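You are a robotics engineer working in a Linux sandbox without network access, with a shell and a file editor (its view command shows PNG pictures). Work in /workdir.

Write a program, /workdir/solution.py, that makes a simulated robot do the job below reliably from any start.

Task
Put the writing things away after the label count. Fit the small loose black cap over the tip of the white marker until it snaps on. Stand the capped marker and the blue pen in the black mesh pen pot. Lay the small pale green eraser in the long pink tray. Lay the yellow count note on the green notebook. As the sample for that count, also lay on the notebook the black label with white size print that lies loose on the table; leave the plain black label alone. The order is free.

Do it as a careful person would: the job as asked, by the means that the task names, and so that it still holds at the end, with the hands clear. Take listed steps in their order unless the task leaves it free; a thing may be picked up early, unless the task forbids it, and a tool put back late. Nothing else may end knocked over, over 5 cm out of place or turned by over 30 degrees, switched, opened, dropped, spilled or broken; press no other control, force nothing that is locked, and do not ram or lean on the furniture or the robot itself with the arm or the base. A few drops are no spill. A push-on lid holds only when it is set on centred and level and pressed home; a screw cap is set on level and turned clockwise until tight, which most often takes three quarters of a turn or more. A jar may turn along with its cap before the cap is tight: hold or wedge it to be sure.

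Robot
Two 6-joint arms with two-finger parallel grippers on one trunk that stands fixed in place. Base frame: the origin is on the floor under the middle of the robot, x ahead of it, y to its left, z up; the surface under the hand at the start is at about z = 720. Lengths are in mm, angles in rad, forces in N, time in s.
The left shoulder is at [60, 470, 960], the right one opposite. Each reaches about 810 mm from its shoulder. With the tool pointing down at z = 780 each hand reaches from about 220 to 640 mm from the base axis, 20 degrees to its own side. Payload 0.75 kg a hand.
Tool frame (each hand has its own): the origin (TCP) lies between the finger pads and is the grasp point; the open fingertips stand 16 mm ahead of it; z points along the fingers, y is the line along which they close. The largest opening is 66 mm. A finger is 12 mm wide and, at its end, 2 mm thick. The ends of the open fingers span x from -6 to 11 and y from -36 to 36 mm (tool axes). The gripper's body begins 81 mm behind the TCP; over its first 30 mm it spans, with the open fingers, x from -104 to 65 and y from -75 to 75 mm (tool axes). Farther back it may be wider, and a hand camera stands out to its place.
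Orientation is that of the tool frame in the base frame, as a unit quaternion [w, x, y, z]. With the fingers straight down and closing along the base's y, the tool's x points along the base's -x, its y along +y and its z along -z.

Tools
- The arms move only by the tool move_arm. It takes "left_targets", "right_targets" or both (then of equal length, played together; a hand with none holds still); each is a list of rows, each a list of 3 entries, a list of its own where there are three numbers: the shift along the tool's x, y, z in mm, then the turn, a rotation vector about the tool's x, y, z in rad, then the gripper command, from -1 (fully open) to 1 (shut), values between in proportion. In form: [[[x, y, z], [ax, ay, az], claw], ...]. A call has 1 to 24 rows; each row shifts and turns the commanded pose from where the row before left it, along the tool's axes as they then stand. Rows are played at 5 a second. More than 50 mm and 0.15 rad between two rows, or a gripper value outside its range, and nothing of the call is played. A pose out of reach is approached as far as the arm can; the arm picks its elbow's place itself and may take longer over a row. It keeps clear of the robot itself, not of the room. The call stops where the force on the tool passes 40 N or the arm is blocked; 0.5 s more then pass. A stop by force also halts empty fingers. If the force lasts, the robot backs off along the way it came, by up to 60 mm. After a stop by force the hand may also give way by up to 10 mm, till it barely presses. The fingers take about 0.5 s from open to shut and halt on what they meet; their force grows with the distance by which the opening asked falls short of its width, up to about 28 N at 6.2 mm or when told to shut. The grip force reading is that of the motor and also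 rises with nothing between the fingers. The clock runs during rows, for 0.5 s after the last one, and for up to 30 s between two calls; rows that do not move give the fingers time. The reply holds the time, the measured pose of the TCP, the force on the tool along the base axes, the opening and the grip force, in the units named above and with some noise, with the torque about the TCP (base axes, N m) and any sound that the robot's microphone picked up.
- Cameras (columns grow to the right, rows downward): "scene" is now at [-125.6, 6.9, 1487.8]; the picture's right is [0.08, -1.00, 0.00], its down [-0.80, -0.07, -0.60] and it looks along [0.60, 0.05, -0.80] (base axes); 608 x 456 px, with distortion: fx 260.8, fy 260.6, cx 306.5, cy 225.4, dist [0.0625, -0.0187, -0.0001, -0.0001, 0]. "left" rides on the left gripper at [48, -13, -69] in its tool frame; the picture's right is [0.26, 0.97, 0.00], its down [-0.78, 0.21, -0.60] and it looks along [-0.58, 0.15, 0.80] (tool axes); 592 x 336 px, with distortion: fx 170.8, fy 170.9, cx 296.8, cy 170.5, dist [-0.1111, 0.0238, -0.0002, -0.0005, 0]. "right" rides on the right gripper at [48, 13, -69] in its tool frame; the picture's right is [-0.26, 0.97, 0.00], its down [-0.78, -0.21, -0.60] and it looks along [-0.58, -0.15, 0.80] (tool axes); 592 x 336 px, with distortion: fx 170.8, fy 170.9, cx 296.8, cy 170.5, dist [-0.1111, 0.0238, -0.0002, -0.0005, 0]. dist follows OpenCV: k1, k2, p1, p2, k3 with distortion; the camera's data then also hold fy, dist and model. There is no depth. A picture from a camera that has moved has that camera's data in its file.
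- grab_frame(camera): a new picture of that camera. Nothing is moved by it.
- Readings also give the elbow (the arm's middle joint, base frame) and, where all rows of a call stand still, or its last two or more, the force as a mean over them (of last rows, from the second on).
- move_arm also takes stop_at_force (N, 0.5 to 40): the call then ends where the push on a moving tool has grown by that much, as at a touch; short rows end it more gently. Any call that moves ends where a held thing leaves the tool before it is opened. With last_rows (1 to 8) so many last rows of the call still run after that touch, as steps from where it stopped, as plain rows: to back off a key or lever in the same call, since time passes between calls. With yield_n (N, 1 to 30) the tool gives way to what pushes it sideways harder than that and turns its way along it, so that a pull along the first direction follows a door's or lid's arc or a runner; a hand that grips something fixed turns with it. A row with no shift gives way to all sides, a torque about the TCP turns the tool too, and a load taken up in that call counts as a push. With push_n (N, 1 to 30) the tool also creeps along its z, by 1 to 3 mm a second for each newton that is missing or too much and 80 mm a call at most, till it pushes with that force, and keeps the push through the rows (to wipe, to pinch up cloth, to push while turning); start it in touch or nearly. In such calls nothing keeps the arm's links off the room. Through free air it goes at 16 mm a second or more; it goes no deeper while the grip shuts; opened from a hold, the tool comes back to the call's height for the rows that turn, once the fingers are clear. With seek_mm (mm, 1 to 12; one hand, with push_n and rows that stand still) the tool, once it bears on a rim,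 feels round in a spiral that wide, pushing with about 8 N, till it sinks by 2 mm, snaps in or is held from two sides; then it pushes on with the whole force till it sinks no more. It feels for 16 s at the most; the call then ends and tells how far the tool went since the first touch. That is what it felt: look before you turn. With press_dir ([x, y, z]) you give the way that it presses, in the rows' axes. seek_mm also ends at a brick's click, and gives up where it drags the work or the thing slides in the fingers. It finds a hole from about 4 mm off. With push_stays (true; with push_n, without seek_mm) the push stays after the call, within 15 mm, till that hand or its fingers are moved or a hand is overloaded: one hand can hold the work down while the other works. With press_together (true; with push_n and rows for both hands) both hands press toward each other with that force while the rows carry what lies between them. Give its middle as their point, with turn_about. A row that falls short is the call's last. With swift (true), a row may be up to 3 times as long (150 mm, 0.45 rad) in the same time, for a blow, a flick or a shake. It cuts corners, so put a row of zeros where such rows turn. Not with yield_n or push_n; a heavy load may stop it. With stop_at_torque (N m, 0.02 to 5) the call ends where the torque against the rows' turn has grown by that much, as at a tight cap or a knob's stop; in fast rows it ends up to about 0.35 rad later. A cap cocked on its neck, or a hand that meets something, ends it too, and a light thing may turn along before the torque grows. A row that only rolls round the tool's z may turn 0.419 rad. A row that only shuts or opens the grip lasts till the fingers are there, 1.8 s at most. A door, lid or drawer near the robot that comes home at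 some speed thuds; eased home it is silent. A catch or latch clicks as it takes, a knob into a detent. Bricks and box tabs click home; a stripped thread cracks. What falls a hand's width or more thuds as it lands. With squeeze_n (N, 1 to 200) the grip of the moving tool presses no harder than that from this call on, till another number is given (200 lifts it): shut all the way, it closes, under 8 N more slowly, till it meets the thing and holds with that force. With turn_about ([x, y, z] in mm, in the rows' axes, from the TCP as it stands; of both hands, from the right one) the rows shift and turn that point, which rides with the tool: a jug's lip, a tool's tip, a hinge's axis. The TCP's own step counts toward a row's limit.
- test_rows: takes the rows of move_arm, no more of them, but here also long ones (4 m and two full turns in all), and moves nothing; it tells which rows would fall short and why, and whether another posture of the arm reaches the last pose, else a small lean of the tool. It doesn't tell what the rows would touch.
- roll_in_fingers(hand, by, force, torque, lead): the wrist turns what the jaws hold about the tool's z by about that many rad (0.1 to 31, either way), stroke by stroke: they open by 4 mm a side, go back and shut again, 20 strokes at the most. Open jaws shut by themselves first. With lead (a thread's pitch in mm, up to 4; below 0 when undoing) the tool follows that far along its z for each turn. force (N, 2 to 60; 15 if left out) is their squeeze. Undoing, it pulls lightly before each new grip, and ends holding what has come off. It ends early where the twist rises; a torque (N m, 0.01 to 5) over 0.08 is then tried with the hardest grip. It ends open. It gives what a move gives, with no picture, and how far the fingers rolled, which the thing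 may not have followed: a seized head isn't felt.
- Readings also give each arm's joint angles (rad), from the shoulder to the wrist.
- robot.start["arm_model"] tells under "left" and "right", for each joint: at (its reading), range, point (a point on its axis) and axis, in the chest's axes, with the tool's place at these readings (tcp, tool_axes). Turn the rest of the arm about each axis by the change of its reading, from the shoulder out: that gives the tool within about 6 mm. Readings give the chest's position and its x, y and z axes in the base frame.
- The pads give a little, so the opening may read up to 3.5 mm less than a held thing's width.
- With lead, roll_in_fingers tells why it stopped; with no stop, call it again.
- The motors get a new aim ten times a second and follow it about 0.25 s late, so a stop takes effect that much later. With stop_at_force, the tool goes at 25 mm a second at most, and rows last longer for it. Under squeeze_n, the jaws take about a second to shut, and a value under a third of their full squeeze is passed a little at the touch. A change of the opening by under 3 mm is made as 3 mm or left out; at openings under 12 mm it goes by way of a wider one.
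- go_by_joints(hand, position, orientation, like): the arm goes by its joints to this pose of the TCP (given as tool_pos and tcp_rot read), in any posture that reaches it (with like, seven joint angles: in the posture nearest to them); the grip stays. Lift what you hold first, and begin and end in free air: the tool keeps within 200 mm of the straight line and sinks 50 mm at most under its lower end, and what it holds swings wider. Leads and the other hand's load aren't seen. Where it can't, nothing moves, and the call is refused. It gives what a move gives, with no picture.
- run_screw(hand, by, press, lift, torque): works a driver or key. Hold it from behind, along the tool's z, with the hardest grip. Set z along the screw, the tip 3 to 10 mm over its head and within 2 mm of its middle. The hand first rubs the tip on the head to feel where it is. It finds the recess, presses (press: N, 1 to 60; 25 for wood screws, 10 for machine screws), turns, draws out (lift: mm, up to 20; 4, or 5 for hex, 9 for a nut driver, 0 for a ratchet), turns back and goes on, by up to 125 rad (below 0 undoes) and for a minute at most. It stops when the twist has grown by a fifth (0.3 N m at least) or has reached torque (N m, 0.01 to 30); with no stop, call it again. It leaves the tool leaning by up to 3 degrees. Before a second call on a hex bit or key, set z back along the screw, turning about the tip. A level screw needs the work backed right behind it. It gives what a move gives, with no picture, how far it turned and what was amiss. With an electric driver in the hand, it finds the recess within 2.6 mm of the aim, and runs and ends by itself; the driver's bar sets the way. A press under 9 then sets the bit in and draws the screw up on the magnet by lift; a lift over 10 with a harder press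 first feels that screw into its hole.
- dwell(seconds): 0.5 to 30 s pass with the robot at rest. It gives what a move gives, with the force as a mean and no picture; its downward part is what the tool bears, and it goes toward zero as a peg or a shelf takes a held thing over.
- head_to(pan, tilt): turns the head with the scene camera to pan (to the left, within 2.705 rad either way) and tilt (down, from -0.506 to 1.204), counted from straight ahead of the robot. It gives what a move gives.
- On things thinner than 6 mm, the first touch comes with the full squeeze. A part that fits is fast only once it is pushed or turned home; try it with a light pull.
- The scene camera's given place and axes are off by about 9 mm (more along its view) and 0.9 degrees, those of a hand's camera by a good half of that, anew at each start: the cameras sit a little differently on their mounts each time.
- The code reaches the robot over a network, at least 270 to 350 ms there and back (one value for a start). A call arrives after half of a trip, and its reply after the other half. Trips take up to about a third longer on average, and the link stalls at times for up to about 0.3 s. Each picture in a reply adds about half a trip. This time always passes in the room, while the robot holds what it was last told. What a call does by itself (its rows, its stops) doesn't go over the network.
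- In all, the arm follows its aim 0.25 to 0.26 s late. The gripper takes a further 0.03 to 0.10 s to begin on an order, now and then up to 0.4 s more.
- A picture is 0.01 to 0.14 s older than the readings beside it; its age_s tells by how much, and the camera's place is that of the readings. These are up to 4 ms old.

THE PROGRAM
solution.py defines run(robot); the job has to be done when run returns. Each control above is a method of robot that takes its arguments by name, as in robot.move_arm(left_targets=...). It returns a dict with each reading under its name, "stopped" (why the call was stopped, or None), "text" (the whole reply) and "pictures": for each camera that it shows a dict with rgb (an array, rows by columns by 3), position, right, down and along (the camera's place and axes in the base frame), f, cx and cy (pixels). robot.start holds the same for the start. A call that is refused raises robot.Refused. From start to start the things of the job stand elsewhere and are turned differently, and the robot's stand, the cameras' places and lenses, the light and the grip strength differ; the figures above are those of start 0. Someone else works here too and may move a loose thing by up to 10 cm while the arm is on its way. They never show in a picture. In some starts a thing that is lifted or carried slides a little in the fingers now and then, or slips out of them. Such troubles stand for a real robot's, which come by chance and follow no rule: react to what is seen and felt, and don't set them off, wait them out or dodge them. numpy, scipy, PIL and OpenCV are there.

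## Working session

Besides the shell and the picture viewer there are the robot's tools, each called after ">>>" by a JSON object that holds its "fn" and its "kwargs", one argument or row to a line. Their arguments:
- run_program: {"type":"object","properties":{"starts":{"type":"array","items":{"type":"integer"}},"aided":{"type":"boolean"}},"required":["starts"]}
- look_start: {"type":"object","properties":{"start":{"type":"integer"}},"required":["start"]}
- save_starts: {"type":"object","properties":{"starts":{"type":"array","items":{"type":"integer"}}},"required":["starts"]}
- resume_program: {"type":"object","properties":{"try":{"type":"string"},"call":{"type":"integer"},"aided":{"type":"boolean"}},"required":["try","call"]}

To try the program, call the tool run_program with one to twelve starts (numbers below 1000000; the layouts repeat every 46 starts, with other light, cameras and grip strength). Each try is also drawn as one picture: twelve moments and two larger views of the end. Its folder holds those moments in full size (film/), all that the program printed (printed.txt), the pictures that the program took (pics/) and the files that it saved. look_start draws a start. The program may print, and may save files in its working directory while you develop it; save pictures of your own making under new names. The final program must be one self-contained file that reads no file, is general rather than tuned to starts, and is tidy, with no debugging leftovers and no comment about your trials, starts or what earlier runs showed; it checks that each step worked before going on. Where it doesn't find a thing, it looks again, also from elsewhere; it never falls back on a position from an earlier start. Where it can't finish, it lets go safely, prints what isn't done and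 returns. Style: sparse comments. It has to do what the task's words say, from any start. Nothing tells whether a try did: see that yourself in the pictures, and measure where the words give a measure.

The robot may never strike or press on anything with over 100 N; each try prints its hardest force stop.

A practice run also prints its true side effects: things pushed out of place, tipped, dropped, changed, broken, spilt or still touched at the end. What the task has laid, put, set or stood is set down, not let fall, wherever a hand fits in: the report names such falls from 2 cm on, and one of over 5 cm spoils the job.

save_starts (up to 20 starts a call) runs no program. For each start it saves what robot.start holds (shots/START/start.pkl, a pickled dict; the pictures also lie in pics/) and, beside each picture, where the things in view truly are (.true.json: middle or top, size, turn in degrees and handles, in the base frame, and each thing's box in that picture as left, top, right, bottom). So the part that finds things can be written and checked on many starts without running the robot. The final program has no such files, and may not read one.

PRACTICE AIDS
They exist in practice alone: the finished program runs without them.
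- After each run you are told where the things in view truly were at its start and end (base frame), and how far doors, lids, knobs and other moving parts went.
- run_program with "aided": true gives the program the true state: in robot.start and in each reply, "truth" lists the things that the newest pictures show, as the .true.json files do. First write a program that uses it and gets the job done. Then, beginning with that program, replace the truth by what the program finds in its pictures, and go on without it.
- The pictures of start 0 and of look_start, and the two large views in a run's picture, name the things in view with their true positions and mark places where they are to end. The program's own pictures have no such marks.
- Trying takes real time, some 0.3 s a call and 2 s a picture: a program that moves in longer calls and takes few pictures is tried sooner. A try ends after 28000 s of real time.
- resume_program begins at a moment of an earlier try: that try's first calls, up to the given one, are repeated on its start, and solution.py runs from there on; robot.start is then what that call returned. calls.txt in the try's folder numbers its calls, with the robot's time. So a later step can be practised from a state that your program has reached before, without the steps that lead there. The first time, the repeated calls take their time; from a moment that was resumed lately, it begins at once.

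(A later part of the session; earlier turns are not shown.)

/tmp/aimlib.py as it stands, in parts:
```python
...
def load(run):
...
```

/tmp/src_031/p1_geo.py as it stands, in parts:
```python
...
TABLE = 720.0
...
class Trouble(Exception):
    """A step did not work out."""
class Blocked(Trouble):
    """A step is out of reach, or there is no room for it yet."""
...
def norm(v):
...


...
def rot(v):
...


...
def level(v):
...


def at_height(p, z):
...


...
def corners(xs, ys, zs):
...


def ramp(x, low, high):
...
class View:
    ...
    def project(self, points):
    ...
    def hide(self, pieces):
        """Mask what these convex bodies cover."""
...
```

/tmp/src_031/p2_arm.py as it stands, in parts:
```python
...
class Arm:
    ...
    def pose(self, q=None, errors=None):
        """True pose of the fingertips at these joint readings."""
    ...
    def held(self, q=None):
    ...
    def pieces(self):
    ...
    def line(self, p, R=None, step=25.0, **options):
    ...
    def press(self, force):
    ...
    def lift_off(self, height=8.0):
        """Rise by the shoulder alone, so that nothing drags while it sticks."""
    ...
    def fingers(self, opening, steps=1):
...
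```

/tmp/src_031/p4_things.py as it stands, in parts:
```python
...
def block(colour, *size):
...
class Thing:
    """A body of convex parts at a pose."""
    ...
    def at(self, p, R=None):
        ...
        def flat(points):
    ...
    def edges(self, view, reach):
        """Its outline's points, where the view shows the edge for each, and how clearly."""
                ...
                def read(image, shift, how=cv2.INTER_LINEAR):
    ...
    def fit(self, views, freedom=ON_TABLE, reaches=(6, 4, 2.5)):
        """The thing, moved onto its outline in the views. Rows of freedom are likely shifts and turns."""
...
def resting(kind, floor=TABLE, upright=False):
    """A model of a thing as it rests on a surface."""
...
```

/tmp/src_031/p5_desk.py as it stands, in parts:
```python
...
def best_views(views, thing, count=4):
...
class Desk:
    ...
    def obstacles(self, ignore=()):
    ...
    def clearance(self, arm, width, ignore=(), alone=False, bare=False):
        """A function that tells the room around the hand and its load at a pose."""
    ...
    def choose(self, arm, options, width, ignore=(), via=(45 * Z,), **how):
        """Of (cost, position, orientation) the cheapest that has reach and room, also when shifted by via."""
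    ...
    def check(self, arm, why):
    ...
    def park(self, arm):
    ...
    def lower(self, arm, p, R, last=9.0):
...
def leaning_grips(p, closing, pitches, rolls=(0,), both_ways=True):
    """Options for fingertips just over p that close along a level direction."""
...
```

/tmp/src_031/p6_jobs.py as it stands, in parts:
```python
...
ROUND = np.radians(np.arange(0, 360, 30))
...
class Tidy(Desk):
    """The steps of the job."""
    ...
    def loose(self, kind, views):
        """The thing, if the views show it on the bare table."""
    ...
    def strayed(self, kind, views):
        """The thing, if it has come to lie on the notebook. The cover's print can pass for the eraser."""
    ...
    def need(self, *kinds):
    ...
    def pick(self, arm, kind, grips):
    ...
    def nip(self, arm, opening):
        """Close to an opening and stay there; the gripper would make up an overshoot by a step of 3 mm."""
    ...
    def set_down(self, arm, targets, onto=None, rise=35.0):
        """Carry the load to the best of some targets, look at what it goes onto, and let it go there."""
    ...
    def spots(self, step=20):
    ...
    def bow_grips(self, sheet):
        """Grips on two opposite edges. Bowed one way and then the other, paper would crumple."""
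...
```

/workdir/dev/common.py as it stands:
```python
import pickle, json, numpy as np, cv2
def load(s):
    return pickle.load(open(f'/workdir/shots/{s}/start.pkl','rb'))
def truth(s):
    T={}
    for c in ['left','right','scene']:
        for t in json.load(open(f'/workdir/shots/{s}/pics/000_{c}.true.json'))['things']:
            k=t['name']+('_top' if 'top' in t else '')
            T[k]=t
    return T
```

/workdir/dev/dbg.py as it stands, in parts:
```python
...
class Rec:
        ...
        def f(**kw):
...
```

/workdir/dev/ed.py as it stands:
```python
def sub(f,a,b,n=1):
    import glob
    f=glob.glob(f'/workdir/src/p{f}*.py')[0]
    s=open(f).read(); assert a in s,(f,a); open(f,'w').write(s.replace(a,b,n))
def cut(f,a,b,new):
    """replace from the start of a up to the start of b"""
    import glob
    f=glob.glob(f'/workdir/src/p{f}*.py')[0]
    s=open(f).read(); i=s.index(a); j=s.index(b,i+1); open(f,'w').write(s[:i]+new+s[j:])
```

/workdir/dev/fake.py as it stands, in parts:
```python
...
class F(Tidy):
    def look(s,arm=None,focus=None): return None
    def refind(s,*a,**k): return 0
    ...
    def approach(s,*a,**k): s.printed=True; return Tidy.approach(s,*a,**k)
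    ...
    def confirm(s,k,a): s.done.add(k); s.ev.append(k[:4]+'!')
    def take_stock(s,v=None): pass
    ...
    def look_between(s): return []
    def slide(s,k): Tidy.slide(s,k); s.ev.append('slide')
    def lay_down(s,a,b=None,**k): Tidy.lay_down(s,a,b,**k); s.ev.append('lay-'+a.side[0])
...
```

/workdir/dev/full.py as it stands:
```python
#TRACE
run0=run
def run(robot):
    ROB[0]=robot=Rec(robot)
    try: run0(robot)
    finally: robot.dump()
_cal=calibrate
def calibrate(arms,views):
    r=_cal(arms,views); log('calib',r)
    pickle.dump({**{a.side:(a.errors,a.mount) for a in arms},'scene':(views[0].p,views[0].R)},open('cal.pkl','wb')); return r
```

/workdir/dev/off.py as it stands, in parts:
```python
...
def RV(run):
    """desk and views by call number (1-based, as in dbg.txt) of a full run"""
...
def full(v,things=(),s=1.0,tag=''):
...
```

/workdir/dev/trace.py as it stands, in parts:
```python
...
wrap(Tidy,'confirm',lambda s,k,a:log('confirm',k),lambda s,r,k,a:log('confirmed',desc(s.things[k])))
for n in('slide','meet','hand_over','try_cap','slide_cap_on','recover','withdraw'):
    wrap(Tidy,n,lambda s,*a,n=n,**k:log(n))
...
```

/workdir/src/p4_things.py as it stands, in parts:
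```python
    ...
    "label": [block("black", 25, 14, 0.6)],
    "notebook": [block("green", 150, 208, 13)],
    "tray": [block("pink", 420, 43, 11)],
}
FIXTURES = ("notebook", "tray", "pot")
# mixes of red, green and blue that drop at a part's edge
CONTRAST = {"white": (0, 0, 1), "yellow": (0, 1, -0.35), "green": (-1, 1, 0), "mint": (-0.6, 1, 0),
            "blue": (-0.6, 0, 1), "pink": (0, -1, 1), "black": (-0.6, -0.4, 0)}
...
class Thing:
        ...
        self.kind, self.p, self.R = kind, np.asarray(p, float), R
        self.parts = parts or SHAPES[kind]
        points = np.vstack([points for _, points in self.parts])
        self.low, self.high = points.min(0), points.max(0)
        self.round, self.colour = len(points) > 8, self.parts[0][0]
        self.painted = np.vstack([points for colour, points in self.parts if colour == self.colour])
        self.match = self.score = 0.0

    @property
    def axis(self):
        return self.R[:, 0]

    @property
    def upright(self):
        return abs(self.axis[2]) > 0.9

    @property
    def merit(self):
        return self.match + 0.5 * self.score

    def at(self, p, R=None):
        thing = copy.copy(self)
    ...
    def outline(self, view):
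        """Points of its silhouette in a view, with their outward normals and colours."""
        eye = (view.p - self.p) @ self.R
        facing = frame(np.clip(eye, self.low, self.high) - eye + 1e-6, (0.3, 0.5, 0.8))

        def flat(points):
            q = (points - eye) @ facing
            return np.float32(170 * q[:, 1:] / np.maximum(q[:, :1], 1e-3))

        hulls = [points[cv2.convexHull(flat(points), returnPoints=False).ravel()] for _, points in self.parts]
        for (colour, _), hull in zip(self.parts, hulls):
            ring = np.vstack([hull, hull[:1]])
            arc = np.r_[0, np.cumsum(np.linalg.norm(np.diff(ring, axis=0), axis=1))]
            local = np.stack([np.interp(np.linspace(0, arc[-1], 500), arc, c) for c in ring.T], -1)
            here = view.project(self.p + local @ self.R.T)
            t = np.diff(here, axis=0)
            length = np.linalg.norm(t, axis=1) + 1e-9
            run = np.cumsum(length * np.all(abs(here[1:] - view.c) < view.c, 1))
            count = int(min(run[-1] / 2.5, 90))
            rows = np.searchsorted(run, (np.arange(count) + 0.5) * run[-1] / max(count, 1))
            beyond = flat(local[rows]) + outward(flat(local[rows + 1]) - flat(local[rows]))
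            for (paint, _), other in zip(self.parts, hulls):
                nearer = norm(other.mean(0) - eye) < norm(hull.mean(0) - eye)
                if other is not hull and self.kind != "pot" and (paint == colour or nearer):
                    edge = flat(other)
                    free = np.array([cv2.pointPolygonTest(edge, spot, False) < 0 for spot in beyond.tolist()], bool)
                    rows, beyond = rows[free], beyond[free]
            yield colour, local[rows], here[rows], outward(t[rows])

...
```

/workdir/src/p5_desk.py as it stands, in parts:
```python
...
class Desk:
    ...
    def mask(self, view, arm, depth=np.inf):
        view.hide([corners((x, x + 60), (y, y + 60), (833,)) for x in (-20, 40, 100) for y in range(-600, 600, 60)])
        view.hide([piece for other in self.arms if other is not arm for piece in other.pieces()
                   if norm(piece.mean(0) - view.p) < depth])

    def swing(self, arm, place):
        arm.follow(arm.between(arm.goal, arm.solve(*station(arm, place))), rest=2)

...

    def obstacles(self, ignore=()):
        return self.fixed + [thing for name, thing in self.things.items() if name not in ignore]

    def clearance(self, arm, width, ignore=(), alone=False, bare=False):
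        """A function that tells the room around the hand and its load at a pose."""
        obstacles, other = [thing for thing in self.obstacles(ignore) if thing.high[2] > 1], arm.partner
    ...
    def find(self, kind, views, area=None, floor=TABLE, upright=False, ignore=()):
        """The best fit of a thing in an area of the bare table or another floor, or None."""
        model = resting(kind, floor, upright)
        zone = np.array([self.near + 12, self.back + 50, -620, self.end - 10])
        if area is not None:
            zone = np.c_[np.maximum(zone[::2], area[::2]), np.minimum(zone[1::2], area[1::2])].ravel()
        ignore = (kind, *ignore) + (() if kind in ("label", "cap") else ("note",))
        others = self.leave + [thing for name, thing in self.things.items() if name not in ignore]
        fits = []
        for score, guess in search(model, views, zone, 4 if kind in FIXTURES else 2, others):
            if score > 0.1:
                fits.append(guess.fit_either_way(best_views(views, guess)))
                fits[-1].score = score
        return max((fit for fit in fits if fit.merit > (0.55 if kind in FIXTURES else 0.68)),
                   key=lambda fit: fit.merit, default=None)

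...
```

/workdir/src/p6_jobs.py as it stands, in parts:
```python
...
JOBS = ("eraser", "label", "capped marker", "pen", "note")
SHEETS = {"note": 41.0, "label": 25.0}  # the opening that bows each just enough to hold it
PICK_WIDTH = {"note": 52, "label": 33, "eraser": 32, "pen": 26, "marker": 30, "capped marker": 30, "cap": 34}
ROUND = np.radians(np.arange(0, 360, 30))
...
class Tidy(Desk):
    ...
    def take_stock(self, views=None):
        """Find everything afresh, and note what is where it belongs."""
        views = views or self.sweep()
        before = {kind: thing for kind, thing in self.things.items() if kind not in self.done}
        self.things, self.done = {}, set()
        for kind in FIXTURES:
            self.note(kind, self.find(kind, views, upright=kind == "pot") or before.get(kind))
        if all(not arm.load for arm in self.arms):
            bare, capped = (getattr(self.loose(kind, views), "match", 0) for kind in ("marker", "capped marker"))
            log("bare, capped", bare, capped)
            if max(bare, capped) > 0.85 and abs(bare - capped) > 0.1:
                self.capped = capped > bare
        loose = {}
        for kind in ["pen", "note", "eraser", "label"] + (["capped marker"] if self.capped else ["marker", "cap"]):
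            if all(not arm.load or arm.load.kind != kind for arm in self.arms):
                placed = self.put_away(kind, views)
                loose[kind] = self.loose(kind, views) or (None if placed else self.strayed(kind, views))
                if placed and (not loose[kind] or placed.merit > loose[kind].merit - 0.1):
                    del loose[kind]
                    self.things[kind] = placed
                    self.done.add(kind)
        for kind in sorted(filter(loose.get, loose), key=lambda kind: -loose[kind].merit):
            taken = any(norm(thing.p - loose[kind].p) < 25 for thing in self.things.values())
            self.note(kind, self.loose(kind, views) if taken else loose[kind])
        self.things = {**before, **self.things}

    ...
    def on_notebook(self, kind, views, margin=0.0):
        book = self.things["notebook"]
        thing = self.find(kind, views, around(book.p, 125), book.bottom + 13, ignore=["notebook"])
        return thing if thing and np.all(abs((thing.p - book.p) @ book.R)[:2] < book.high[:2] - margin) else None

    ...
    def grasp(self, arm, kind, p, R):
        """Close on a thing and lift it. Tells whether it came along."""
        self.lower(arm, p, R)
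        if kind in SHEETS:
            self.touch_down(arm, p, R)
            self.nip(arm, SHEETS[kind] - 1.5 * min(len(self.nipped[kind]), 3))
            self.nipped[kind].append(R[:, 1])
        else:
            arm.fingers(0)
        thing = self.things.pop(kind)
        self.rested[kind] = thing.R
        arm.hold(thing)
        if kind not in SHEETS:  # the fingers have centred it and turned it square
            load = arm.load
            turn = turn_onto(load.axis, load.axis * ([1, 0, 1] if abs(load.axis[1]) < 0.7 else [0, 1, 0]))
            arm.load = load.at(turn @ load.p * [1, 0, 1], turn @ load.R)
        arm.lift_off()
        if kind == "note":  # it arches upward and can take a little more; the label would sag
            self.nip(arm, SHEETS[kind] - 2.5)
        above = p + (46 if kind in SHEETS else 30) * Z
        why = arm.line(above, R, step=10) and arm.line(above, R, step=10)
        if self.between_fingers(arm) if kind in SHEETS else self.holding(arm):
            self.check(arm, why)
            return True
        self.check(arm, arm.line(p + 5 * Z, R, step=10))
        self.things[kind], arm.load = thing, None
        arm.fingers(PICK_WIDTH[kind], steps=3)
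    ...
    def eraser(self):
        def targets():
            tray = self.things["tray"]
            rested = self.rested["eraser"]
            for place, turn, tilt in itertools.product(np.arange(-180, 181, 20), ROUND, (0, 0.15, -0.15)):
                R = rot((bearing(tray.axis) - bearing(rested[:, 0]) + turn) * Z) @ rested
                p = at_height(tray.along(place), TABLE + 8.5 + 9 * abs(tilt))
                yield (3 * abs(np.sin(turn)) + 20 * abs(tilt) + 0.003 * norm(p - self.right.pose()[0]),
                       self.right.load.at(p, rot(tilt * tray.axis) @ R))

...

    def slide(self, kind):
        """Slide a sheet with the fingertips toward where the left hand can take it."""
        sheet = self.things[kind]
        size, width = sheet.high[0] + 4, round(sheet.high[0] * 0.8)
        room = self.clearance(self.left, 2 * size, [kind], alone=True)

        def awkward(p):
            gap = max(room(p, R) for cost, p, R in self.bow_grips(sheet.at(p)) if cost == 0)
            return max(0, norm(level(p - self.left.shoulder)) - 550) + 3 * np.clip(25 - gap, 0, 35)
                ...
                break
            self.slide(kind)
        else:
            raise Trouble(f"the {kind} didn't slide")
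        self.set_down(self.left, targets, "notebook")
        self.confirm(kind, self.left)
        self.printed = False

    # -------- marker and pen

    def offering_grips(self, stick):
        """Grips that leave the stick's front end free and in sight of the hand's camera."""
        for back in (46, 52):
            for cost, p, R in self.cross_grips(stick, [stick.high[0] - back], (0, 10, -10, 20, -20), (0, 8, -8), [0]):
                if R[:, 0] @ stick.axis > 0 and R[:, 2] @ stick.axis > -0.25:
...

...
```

View /workdir/dev/v/a.png

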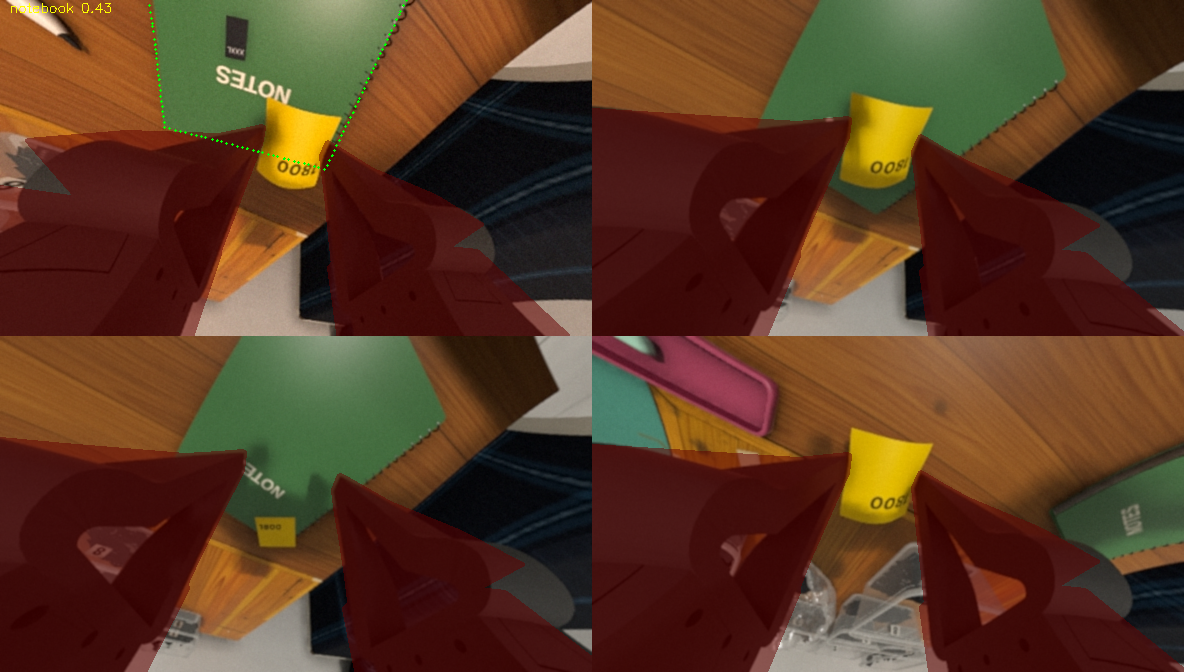

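```bash
cd /workdir; cp -r src /tmp/src_032; cat > /tmp/e10.py <<'EOF'
import sys; sys.path.insert(0,'/workdir/dev')
from ed import *
# a held sheet is masked
sub(5,'''                   if norm(piece.mean(0) - view.p) < depth])
''','''                   if norm(piece.mean(0) - view.p) < depth])
        if arm and arm.load and arm.load.kind in SHEETS:
            view.hide([np.vstack([piece, piece + 14 * Z]) for piece in arm.held().pieces()])
''')
sub(6,'''SHEETS = {"note": 41.0, "label": 25.0}  # the opening that bows each just enough to hold it
''','''NIP = {"note": 41.0, "label": 25.0}  # the opening that bows each just enough to hold it
''')
sub(6,"self.nip(arm, SHEETS[kind] - 1.5","self.nip(arm, NIP[kind] - 1.5")
sub(6,"self.nip(arm, SHEETS[kind] - 2.5","self.nip(arm, NIP[kind] - 2.5")
sub(4,'''FIXTURES = ("notebook", "tray", "pot")
''','''FIXTURES = ("notebook", "tray", "pot")
SHEETS = ("note", "label")
''')
sub(4,'''    @property
    def merit(self):''','''    @property
    def raised(self):
        return self.bottom > TABLE + 10

    @property
    def merit(self):''')
sub(5,'''    def obstacles(self, ignore=()):
''','''    def obstacles(self, ignore=()):
        """Everything but some things, and the notebook if they lie on it."""
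        if any(self.things[name].raised for name in ignore if name in self.things):
            ignore = (*ignore, "notebook")
''')
sub(5,'''        ignore = (kind, *ignore) + (() if kind in ("label", "cap") else ("note",))
''','''        ignore = (kind, *ignore) + ("notebook",) * model.raised + ("note",) * (kind not in ("label", "cap"))
''')
sub(6,'''book.bottom + 13, ignore=["notebook"])''','''book.bottom + 13)''')
sub(6,'''                loose[kind] = self.loose(kind, views) or (None if placed else self.strayed(kind, views))
''','''                found = self.loose(kind, views), None if placed else self.strayed(kind, views)
                loose[kind] = max(filter(None, found), key=lambda thing: thing.merit, default=None)
''')
cut(6,"    def slide(self, kind):","    # -------- marker and pen",'''    def drag(self, kind, shifts):
        """Slide a sheet with the fingertips, by the first of these shifts that a hand can make."""
        sheet = self.things[kind]
        width = round(sheet.high[0] * 0.8)

        def touches(sheet):
            for yaw, lean in itertools.product(ROUND, (0, 10, 20, 30, -10, -20, -30)):
                p, closing = at_height(sheet.p, sheet.bottom + 2.5), rot(yaw * Z) @ sheet.axis
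                for cost, p, R in leaning_grips(p, closing, [lean], both_ways=False):
                    yield cost + abs(np.sin(yaw)), p, R

        for shift, arm in itertools.product(shifts, sorted(self.arms, key=lambda arm: norm(sheet.p - arm.shoulder))):
            try:
                self.choose(arm, touches(sheet), width, [kind], (42 * Z, shift), alone=True)
            except Blocked:
                continue
            self.park(arm.partner)
            p, R = self.approach(arm, kind, touches, width, via=[shift])
            if norm(self.things[kind].p - sheet.p) < 10:
                self.lower(arm, p, R)
                arm.press(-7 * Z)
                self.check(arm, arm.line(p + shift - Z, R, step=9, push=-7 * Z))
                self.things[kind] = self.things[kind].at(self.things[kind].p + level(arm.pose()[0] - p))
                arm.lift_off()
                arm.line(p + shift + 42 * Z, R)
                self.refind(kind, [self.look(arm)])
            return
        raise Blocked(f"there is no way to slide the {kind}")

    def bring_in_reach(self, kind):
        """Slide a sheet toward where the left hand can take it."""
        sheet = self.things[kind]
        size = sheet.high[0] + 4
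        room = self.clearance(self.left, 2 * size, [kind], alone=True)

        def awkward(p):
            gap = max(room(p, R) for cost, p, R in self.bow_grips(sheet.at(p)) if cost == 0)
            return max(0, norm(level(p - self.left.shoulder)) - 550) + 3 * np.clip(25 - gap, 0, 35)

        goals = self.spots()
        goals = goals[np.linalg.norm(goals - sheet.p, axis=1) < 260]
        ways = np.linspace(at_height(sheet.p, TABLE), goals, 20)[3:]
        goals = goals[self.gap(ways, [kind]).min(0) > min(size + 8, self.gap(sheet.p, [kind]) - 2)]
        now = awkward(sheet.p)
        ranked = sorted((awkward(p) + 0.08 * norm(p - sheet.p), k) for k, p in enumerate(goals))
        self.drag(kind, [level(goals[k] - sheet.p) for cost, k in ranked[:12] + ranked[12::5] if cost <= now - 8])

    def sheet(self, kind):
        def places():
            book = self.things["notebook"]
            for x, y in itertools.product(np.arange(-36, 37, 18), np.arange(-60, 61, 20)):
                p = at_height(book.p + book.R @ [x, y, 0], book.bottom + 13 + 5)
                apart = self.gap(p, [kind, "notebook"]) - sheet.high[0]
                yield 0.02 * np.hypot(x, y) + 20 * ramp(apart, 30, 0), p

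        def targets():
            for (cost, p), turn in itertools.product(places(), ROUND):
                yield cost + 1 - np.cos(turn), self.left.load.at(p, rot(turn * Z) @ self.rested[kind])

        sheet = self.need(kind, "notebook")
        if self.gap(sheet.p, ["notebook", *SHEETS]) < sheet.high[1] - 3:
            raise Blocked(f"something lies on the {kind}")
        if sheet.raised:  # it hangs over the notebook's edge
            ranked = sorted(places(), key=lambda place: place[0] + 0.1 * norm(place[1] - sheet.p))
            return self.drag(kind, [level(p - sheet.p) for _, p in ranked])
        for _ in range(5):
            with contextlib.suppress(Blocked):
                self.pick(self.left, kind, self.bow_grips)
                break
            self.bring_in_reach(kind)
        else:
            raise Trouble(f"the {kind} didn't slide")
        self.set_down(self.left, targets, "notebook")
        self.confirm(kind, self.left)
        self.printed = False

''')
# eraser along the tray
sub(6,'''            for place, turn, tilt in itertools.product(np.arange(-180, 181, 20), ROUND, (0, 0.15, -0.15)):
''','''            turns = ROUND[abs(np.sin(ROUND)) < 0.6]  # across the tray it might catch on the rim
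            for place, turn, tilt in itertools.product(np.arange(-180, 181, 20), turns, (0, 0.15, -0.15)):
''')
sub(6,'''        else:
            arm.fingers(0)
        thing = self.things.pop(kind)
''','''        else:
            if abs(R[2, 1]) > 0.15:  # a hand that leans sideways can only go low enough when nearly shut
                arm.fingers(min(np.ptp(np.vstack(self.things[kind].pieces()) @ R[:, 1]) + 6, arm.width))
                self.check(arm, arm.line(p - Z, R))
            arm.fingers(0)
        thing = self.things.pop(kind)
''')
EOF
python3 /tmp/e10.py; sed -i "s/def slide(s,k): Tidy.slide(s,k)/def drag(s,k,x): Tidy.drag(s,k,x)/" dev/fake.py; sed -i "s/for n in('slide','meet'/for n in('drag','meet'/" dev/trace.py; grep -n "def raised\|raised" src/*.py | head -20
cat > /tmp/v189.py <<'EOF'
import sys; sys.path.insert(0,'/workdir/dev')
from off import *
d,V=RV('032_start189'); v=V[421]
m=resting('notebook'); b=m.at((304,341,m.p[2]),rot(np.radians(106)*Z))
print(b.fit([v]).match)
p,R=v.poses['left']; n=Thing('note',p-2*Z,R); v.hide([np.vstack([q,q+14*Z]) for q in n.pieces()]); f=b.fit([v]); print(f.p,f.match)
# notebook's match in all close views of the runs
import re
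for run in sorted(glob.glob('/workdir/runs/03[012]_*')):
    print(run[-9:],re.findall(r'refind \S+ notebook .* m (\S+)',open(run+'/dbg.txt').read()),end=' ')
d,V=RV('032_start198'); views=[v for i,v in V.items() if 378<i<=413]
d.things={}; d.capped=True; d.take_stock(views); print()
for k,t in d.things.items(): print(k,t.p,round(t.match,2),round(t.merit,2),k in d.done)
EOF
python3 /tmp/v189.py
```

```text
src/p3_calib.py:63:        raised = (smooth[..., 2] > smooth[..., 0] + 15) | (smooth.min(-1) > 1.3 * np.median(smooth[wood & ok][:, 0]))
src/p3_calib.py:64:        raised = grow(shrink(raised, 2 / step), 14 / step)
src/p3_calib.py:65:        ok &= shrink(grow(wood & ok, 9 / step), 12 / step) & ~raised
src/p4_things.py:60:    def raised(self):
src/p5_desk.py:105:        if any(self.things[name].raised for name in ignore if name in self.things):
src/p5_desk.py:155:        def raised(q, z):
src/p5_desk.py:168:            up, down = raised(arm.goal, z), raised(goal, z)[::-1]
src/p5_desk.py:200:        ignore = (kind, *ignore) + ("notebook",) * model.raised + ("note",) * (kind not in ("label", "cap"))
src/p6_jobs.py:482:        if sheet.raised:  # it hangs over the notebook's edge
0.4014320854741922
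[311.6 340.6 726.5] 0.5223157235210747
0_start46 ['0.59', '0.46'] 0_start48 ['0.75', '0.66'] 0_start55 ['0.81', '0.68'] 0_start66 ['0.73', '0.56'] 0_start70 ['0.72', '0.52'] 0_start71 ['0.77', '0.64'] 0_start73 ['0.96', '0.81'] 0_start74 ['0.67', '0.53'] 0_start76 ['0.68', '0.49'] 0_start77 ['0.90', '0.80'] 1_start66 ['0.67', '0.54'] 1_start74 ['0.63', '0.48'] 1_start77 ['0.87', '0.79'] 1_start78 ['0.80', '0.74'] 1_start79 ['0.71', '0.84'] 1_start80 ['0.74', '0.73'] 1_start81 ['0.53', '0.56'] 1_start83 ['0.65', '0.93'] 1_start85 ['0.62', '0.67'] _start185 ['0.64', '0.52'] _start188 ['0.61', '0.83'] _start189 ['0.72', '0.47'] _start191 ['0.63', '0.50'] _start192 ['0.82', '0.87'] _start193 ['0.80', '0.67'] _start195 ['0.66', '0.71'] _start196 ['0.72', '0.72'] _start198 ['0.73', '0.69'] _start201 ['0.75', '0.76'] _start203 ['0.63', '0.87'] _start207 ['0.67', '0.63'] 
notebook [332.4 342.6 726.5] 0.61 1.05 False
tray [ 475.3 -233.8  725.5] 0.8 1.25 False
pot [ 359.3 -179.5  769. ] 0.68 0.92 False
pen [ 371.7 -200.2  792.8] 0.97 1.46 True
eraser [ 476.1 -105.9  727.5] 0.75 1.06 True
capped marker [ 346.  -161.8  787.7] 0.81 1.22 True
note [430.4 375.7 733.3] 0.92 1.33 False
label [325.4 -16.8 720.3] 0.91 1.25 False
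```

```bash
cd /workdir; cat > /tmp/nb.py <<'EOF'
import sys,re; sys.path.insert(0,'/workdir/dev')
from off import *
runs=sys.argv[1:]
for run in runs:
    d,V=RV(run); txt=open(f'/workdir/runs/{run}/dbg.txt').read()
    calls=[int(c) for c in re.findall(r'\[(\d+)\|0\] +refind \S+ notebook',txt)]
    out=[]
    for views in [[V[c]] for c in calls]+[[v for i,v in V.items() if i<=38]]:
        T=views[-1].T['notebook']; m=resting('notebook'); b=m.at(at_height(T['centre'],m.p[2]),rot(np.radians(T['yaw'])*Z))
        if len(views)>1: views=best_views(views,b)
        else:
            v=views[0]; p,R=v.poses['left']; n=Thing('note' if v.width>30 else 'label',p-2*Z,R); v.hide([np.vstack([q,q+14*Z]) for q in n.pieces()])
        top=b.at(b.p); top.parts=[("green",b.parts[0][1][b.parts[0][1][:,2]>0])]
        for t in b,top:
            f=t.fit(views); out.append(f"{f.match:.2f} {norm(f.p-b.p):4.1f}")
        out.append('|')
    print(run,*out,flush=True)
EOF
(OMP_NUM_THREADS=1 python3 /tmp/nb.py 032_start189 032_start185 032_start191 032_start198 031_start74 031_start81 > /tmp/o1.txt 2>&1 &); OMP_NUM_THREADS=1 python3 /tmp/nb.py 030_start46 030_start76 030_start70 032_start188 032_start203 032_start192; sleep 5; cat /tmp/o1.txt
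```

```text
030_start46 0.66  3.1 0.66  3.1 | 0.59  4.0 0.59  4.0 | 0.65  6.5 0.89  4.4 |
030_start76 0.68  1.2 0.68  1.2 | 0.60  2.8 0.60  2.8 | 0.83  1.9 0.88  1.2 |
030_start70 0.72  6.8 0.72  6.8 | 0.47 17.3 0.47 17.3 | 0.79  6.4 0.92  8.1 |
032_start188 0.60  7.8 0.60  7.8 | 0.72  7.6 0.72  7.6 | 0.68  9.4 0.90 10.3 |
032_start203 0.62  3.2 0.62  3.2 | 0.88  3.7 0.89  3.0 | 0.70  4.7 0.90  2.3 |
032_start192 0.85  0.3 0.85  0.3 | 0.91  1.3 0.91  1.3 | 0.79  2.6 0.85  1.8 |
032_start189 0.72  4.1 0.72  4.1 | 0.46  9.8 0.46  9.8 | 0.59  5.9 0.86  5.6 |
032_start185 0.65  9.9 0.65  9.9 | 0.48  8.4 0.48  8.4 | 0.83 10.1 0.82 11.7 |
032_start191 0.60  5.0 0.60  5.0 | 0.61  6.1 0.61  6.1 | 0.66  7.5 0.92  6.1 |
032_start198 0.71  0.8 0.71  0.8 | 0.68  1.2 0.68  1.2 | 0.63  0.1 0.94  2.2 |
031_start74 0.63  1.4 0.63  1.4 | 0.56  4.5 0.56  4.5 | 0.80  2.2 0.82  1.7 |
031_start81 0.66  3.6 0.66  3.6 | 0.71  4.5 0.71  4.5 | 0.80  6.5 0.78  5.7 |
```

```bash
cd /workdir; cat > /tmp/nb2.py <<'EOF'
import sys,re; sys.path.insert(0,'/workdir/dev')
from off import *
ims=[]
for run in sys.argv[1:]:
    d,V=RV(run); txt=open(f'/workdir/runs/{run}/dbg.txt').read()
    c=[int(c) for c in re.findall(r'\[(\d+)\|0\] +refind \S+ notebook',txt)][-1]
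    v=V[c]; T=v.T['notebook']; m=resting('notebook'); b=m.at(at_height(T['centre'],m.p[2]),rot(np.radians(T['yaw'])*Z))
    p,R=v.poses['left']; n=Thing('note',p-2*Z,R); v.hide([np.vstack([q,q+14*Z]) for q in n.pieces()])
    f=b.fit([v]); im=full(v,[])
    local,spots,normals,clearly=f.edges(v,2.5); here=v.project(f.p+local@f.R.T)
    for h,s,c in zip(here,spots,clearly): cv2.circle(im,tuple(np.int32(h)),1,(0,255,0) if c>.6 and norm(h-s)<1.2 else (0,255,255) if c>.6 else (0,0,255),-1)
    ims.append(im); print(T)
sheet(ims,2)
EOF
python3 /tmp/nb2.py 030_start70 032_start189 032_start185 031_start74 | cut -c1-200
```

```text
{'name': 'notebook', 'centre': [431.0, 221.0, 726.0], 'size': [155.0, 210.0, 13.0], 'yaw': -154.0, 'tilt': 0, 'foot_top_z': [720.0, 733.0]}
{'name': 'notebook', 'centre': [310.0, 338.0, 726.0], 'size': [155.0, 210.0, 13.0], 'yaw': -76.0, 'tilt': 0, 'foot_top_z': [720.0, 733.0]}
{'name': 'notebook', 'centre': [293.0, 278.0, 726.0], 'size': [155.0, 210.0, 13.0], 'yaw': -131.0, 'tilt': 0, 'foot_top_z': [720.0, 733.0]}
{'name': 'notebook', 'centre': [308.0, 279.0, 726.0], 'size': [155.0, 210.0, 13.0], 'yaw': 46.0, 'tilt': 0, 'foot_top_z': [720.0, 733.0]}
```

View /workdir/dev/v/a.png

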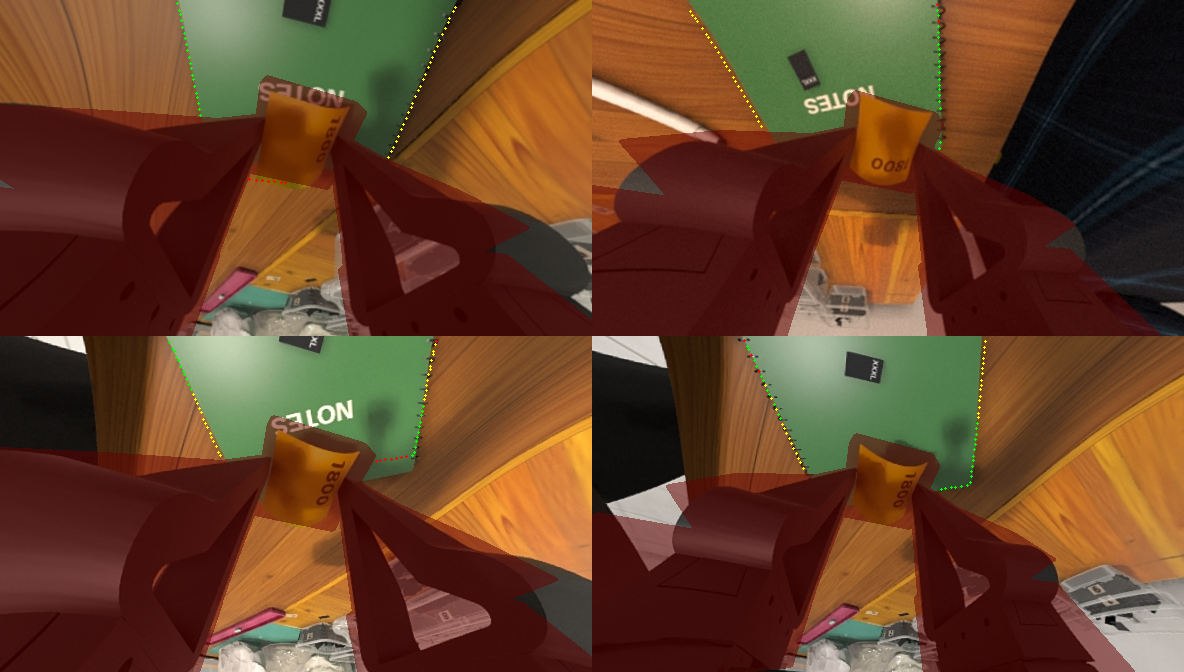

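```bash
cd /workdir; cat > /tmp/nb.py <<'EOF'
import sys,re; sys.path.insert(0,'/workdir/dev')
from off import *
runs=sys.argv[1:]; S=[(150,208),(148,210),(147,210),(146,209),(145,208)]; A=[]
for run in runs:
    d,V=RV(run); txt=open(f'/workdir/runs/{run}/dbg.txt').read()
    calls=[int(c) for c in re.findall(r'\[(\d+)\|0\] +refind \S+ notebook',txt)]
    out=[]; b0=None
    for views in [[v for i,v in V.items() if i<=38]]+[[V[c]] for c in calls[:2]]:
        T=views[-1].T['notebook']; m=resting('notebook'); b=b0 or m.at(at_height(T['centre'],m.p[2]),rot(np.radians(T['yaw'])*Z))
        if len(views)>1: views=best_views(views,b)
        else:
            v=views[0]; p,R=v.poses['left']; n=Thing('note' if v.width>30 else 'label',p-2*Z,R); v.hide([np.vstack([q-5*Z,q+16*Z]) for q in n.pieces()])
        row=[]
        for w,l in S:
            t=b.at(b.p); t.parts=[("green",corners((-w/2,w/2),(-l/2,l/2),(6.5,)))]
            f=t.fit(views); row.append((f.match,norm(f.p-b.p)))
            if w==147 and b0 is None: b0=b.at(f.p,f.R)
        out.append(row)
    A.append(out)
A=np.array(A); np.set_printoptions(precision=2)
print(A[...,0].mean(0)); print(A[...,0].min(0)); print(A[...,1].max(0))
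EOF
(OMP_NUM_THREADS=1 python3 /tmp/nb.py 032_start189 032_start185 032_start191 032_start198 031_start74 031_start81 > /tmp/o1.txt 2>&1 &); OMP_NUM_THREADS=1 python3 /tmp/nb.py 030_start46 030_start76 030_start70 032_start188 032_start203 032_start192; sleep 8; cat /tmp/o1.txt
```

```text
[[0.89 0.91 0.88 0.85 0.79]
 [0.69 0.85 0.86 0.81 0.73]
 [0.73 0.87 0.89 0.82 0.76]]
[[0.85 0.87 0.85 0.79 0.73]
 [0.6  0.72 0.81 0.76 0.59]
 [0.54 0.72 0.82 0.61 0.49]]
[[10.27  9.7   9.94 10.62 11.37]
 [ 2.78  4.    4.07  3.7   3.93]
 [12.15  3.06 10.88 20.46 10.83]]
[[0.86 0.89 0.88 0.86 0.8 ]
 [0.65 0.79 0.85 0.87 0.83]
 [0.6  0.8  0.9  0.91 0.83]]
[[0.78 0.82 0.82 0.81 0.74]
 [0.54 0.58 0.57 0.67 0.8 ]
 [0.43 0.61 0.8  0.79 0.73]]
[[11.69 11.08 11.1  11.37 11.85]
 [ 2.71  3.84  4.11  3.95  3.89]
 [21.91  6.49  5.02  3.85  4.07]]
```

```bash
cd /workdir; cat > /tmp/e11.py <<'EOF'
import sys; sys.path.insert(0,'/workdir/dev')
from ed import *
sub(4,'block("green", 150, 208, 13)','block("green", 147, 209, 13)')
sub(4,'''        hulls = [points[cv2.convexHull(flat(points), returnPoints=False).ravel()] for _, points in self.parts]
''','''        parts = [points for _, points in self.parts]
        if self.kind == "notebook":  # only its cover is green
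            parts = [points[points[:, 2] > 0] for points in parts]
        hulls = [points[cv2.convexHull(flat(points), returnPoints=False).ravel()] for points in parts]
''')
sub(5,"np.vstack([piece, piece + 14 * Z])","np.vstack([piece - 5 * Z, piece + 16 * Z])")
sub(5,"        def raised(q, z):","        def risen(q, z):")
sub(5,"up, down = raised(arm.goal, z), raised(goal, z)[::-1]","up, down = risen(arm.goal, z), risen(goal, z)[::-1]")
EOF
python3 /tmp/e11.py; cd dev; (OMP_NUM_THREADS=1 timeout 570 python3 fake.py $(seq 0 19) > /tmp/f1.txt 2>&1 &); OMP_NUM_THREADS=1 timeout 570 python3 fake.py $(seq 20 39) > /tmp/f2.txt 2>&1; sleep 10; cat /tmp/f1.txt /tmp/f2.txt | grep -v "^label: there" | awk '{s=""; for(i=1;i<=NF;i++){s=s" "$i; if($i=="eras!")break}; print substr(s,1,170), (/LEFT/?"LEFT":"")}'
cd /workdir; cp dev/full.py dev/t2.py; cat >> dev/t2.py <<'EOF'
_i=Tidy.__init__
def _init(s,r): _i(s,r); s.capped=True
Tidy.__init__=_init
EOF
python3 dev/mk.py dev/t2.py; sed -n 376,380p runs/032_start198/calls.txt | cut -c1-100
```

```text
 0 r:eras(p0 r0 s0 g32) eras! 
 1 r:eras(p10 r0 s-0 g30) eras! 
 2 r:eras(p10 r0 s0 g15) eras! 
 3 r:eras(p20 r0 s0 g13) eras! 
 4 r:eras(p-40 r0 s-0 g3) eras! 
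 5 r:eras(p0 r0 s-0 g22) eras! 
 6 r:eras(p-20 r0 s-90 g19) eras! 
 7 r:eras(p0 r0 s0 g20) eras! 
 8 r:eras(p-10 r0 s0 g18) eras! 
 9 r:eras(p0 r0 s15 g7) eras! 
 10 r:eras(p0 r0 s-0 g31) eras! 
 11 r:eras(p10 r0 s0 g25) eras! 
 12 r:eras(p30 r0 s-0 g18) eras! 
 13 r:eras(p20 r0 s-0 g26) eras! 
 14 r:eras(p-10 r0 s0 g15) eras! 
 15 r:eras(p-10 r0 s0 g13) eras! 
 16 r:eras(p-20 r0 s0 g20) eras! 
 17 r:eras(p0 r8 s0 g11) eras! 
 18 r:eras(p10 r0 s-0 g29) eras! 
 19 r:eras(p30 r8 s-0 g13) eras! 
 20 r:eras(p10 r0 s0 g18) eras! 
 21 r:eras(p-20 r0 s-0 g25) eras! 
 22 r:eras(p0 r0 s-0 g12) eras! 
 23 r:eras(p-10 r-8 s-0 g5) eras! 
 24 r:eras(p10 r0 s-0 g15) eras! 
 25 r:eras(p-10 r0 s-0 g17) eras! 
 26 r:eras(p0 r0 s-0 g32) eras! 
 27 r:eras(p0 r0 s-0 g18) eras! 
 28 r:eras(p10 r-8 s-0 g5) eras! 
 29 r:eras(p10 r0 s0 g30) eras! 
 30 r:eras(p-10 r0 s0 g15) eras! 
 31 r:eras(p0 r0 s-0 g32) eras! 
 32 r:eras(p10 r0 s-0 g27) eras! 
 33 r:eras(p-20 r0 s-0 g23) eras! 
 34 r:eras(p-10 r0 s-0 g11) eras! 
 35 r:eras(p10 r0 s-0 g11) eras! 
 36 r:eras(p-20 r8 s0 g18) eras! 
 37 r:eras(p-10 r0 s0 g11) eras! 
 38 r:eras(p29 r15 s14 g7) eras! 
 39 r:eras(p30 r0 s-0 g16) eras! 
376 920.1 s grab_frame
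377 922.0 s move_arm
378 923.4 s move_arm
379 927.1 s move_arm
380 928.2 s go_by_joints
```

```bash
cd /workdir; ls; wc -l src/*.py solution.py
```

```text
__pycache__
dev
pics
runs
shots
solution.py
src
start0
   189 src/p1_geo.py
   303 src/p2_arm.py
   163 src/p3_calib.py
   236 src/p4_things.py
   254 src/p5_desk.py
   845 src/p6_jobs.py
  2078 solution.py
  4068 total
```

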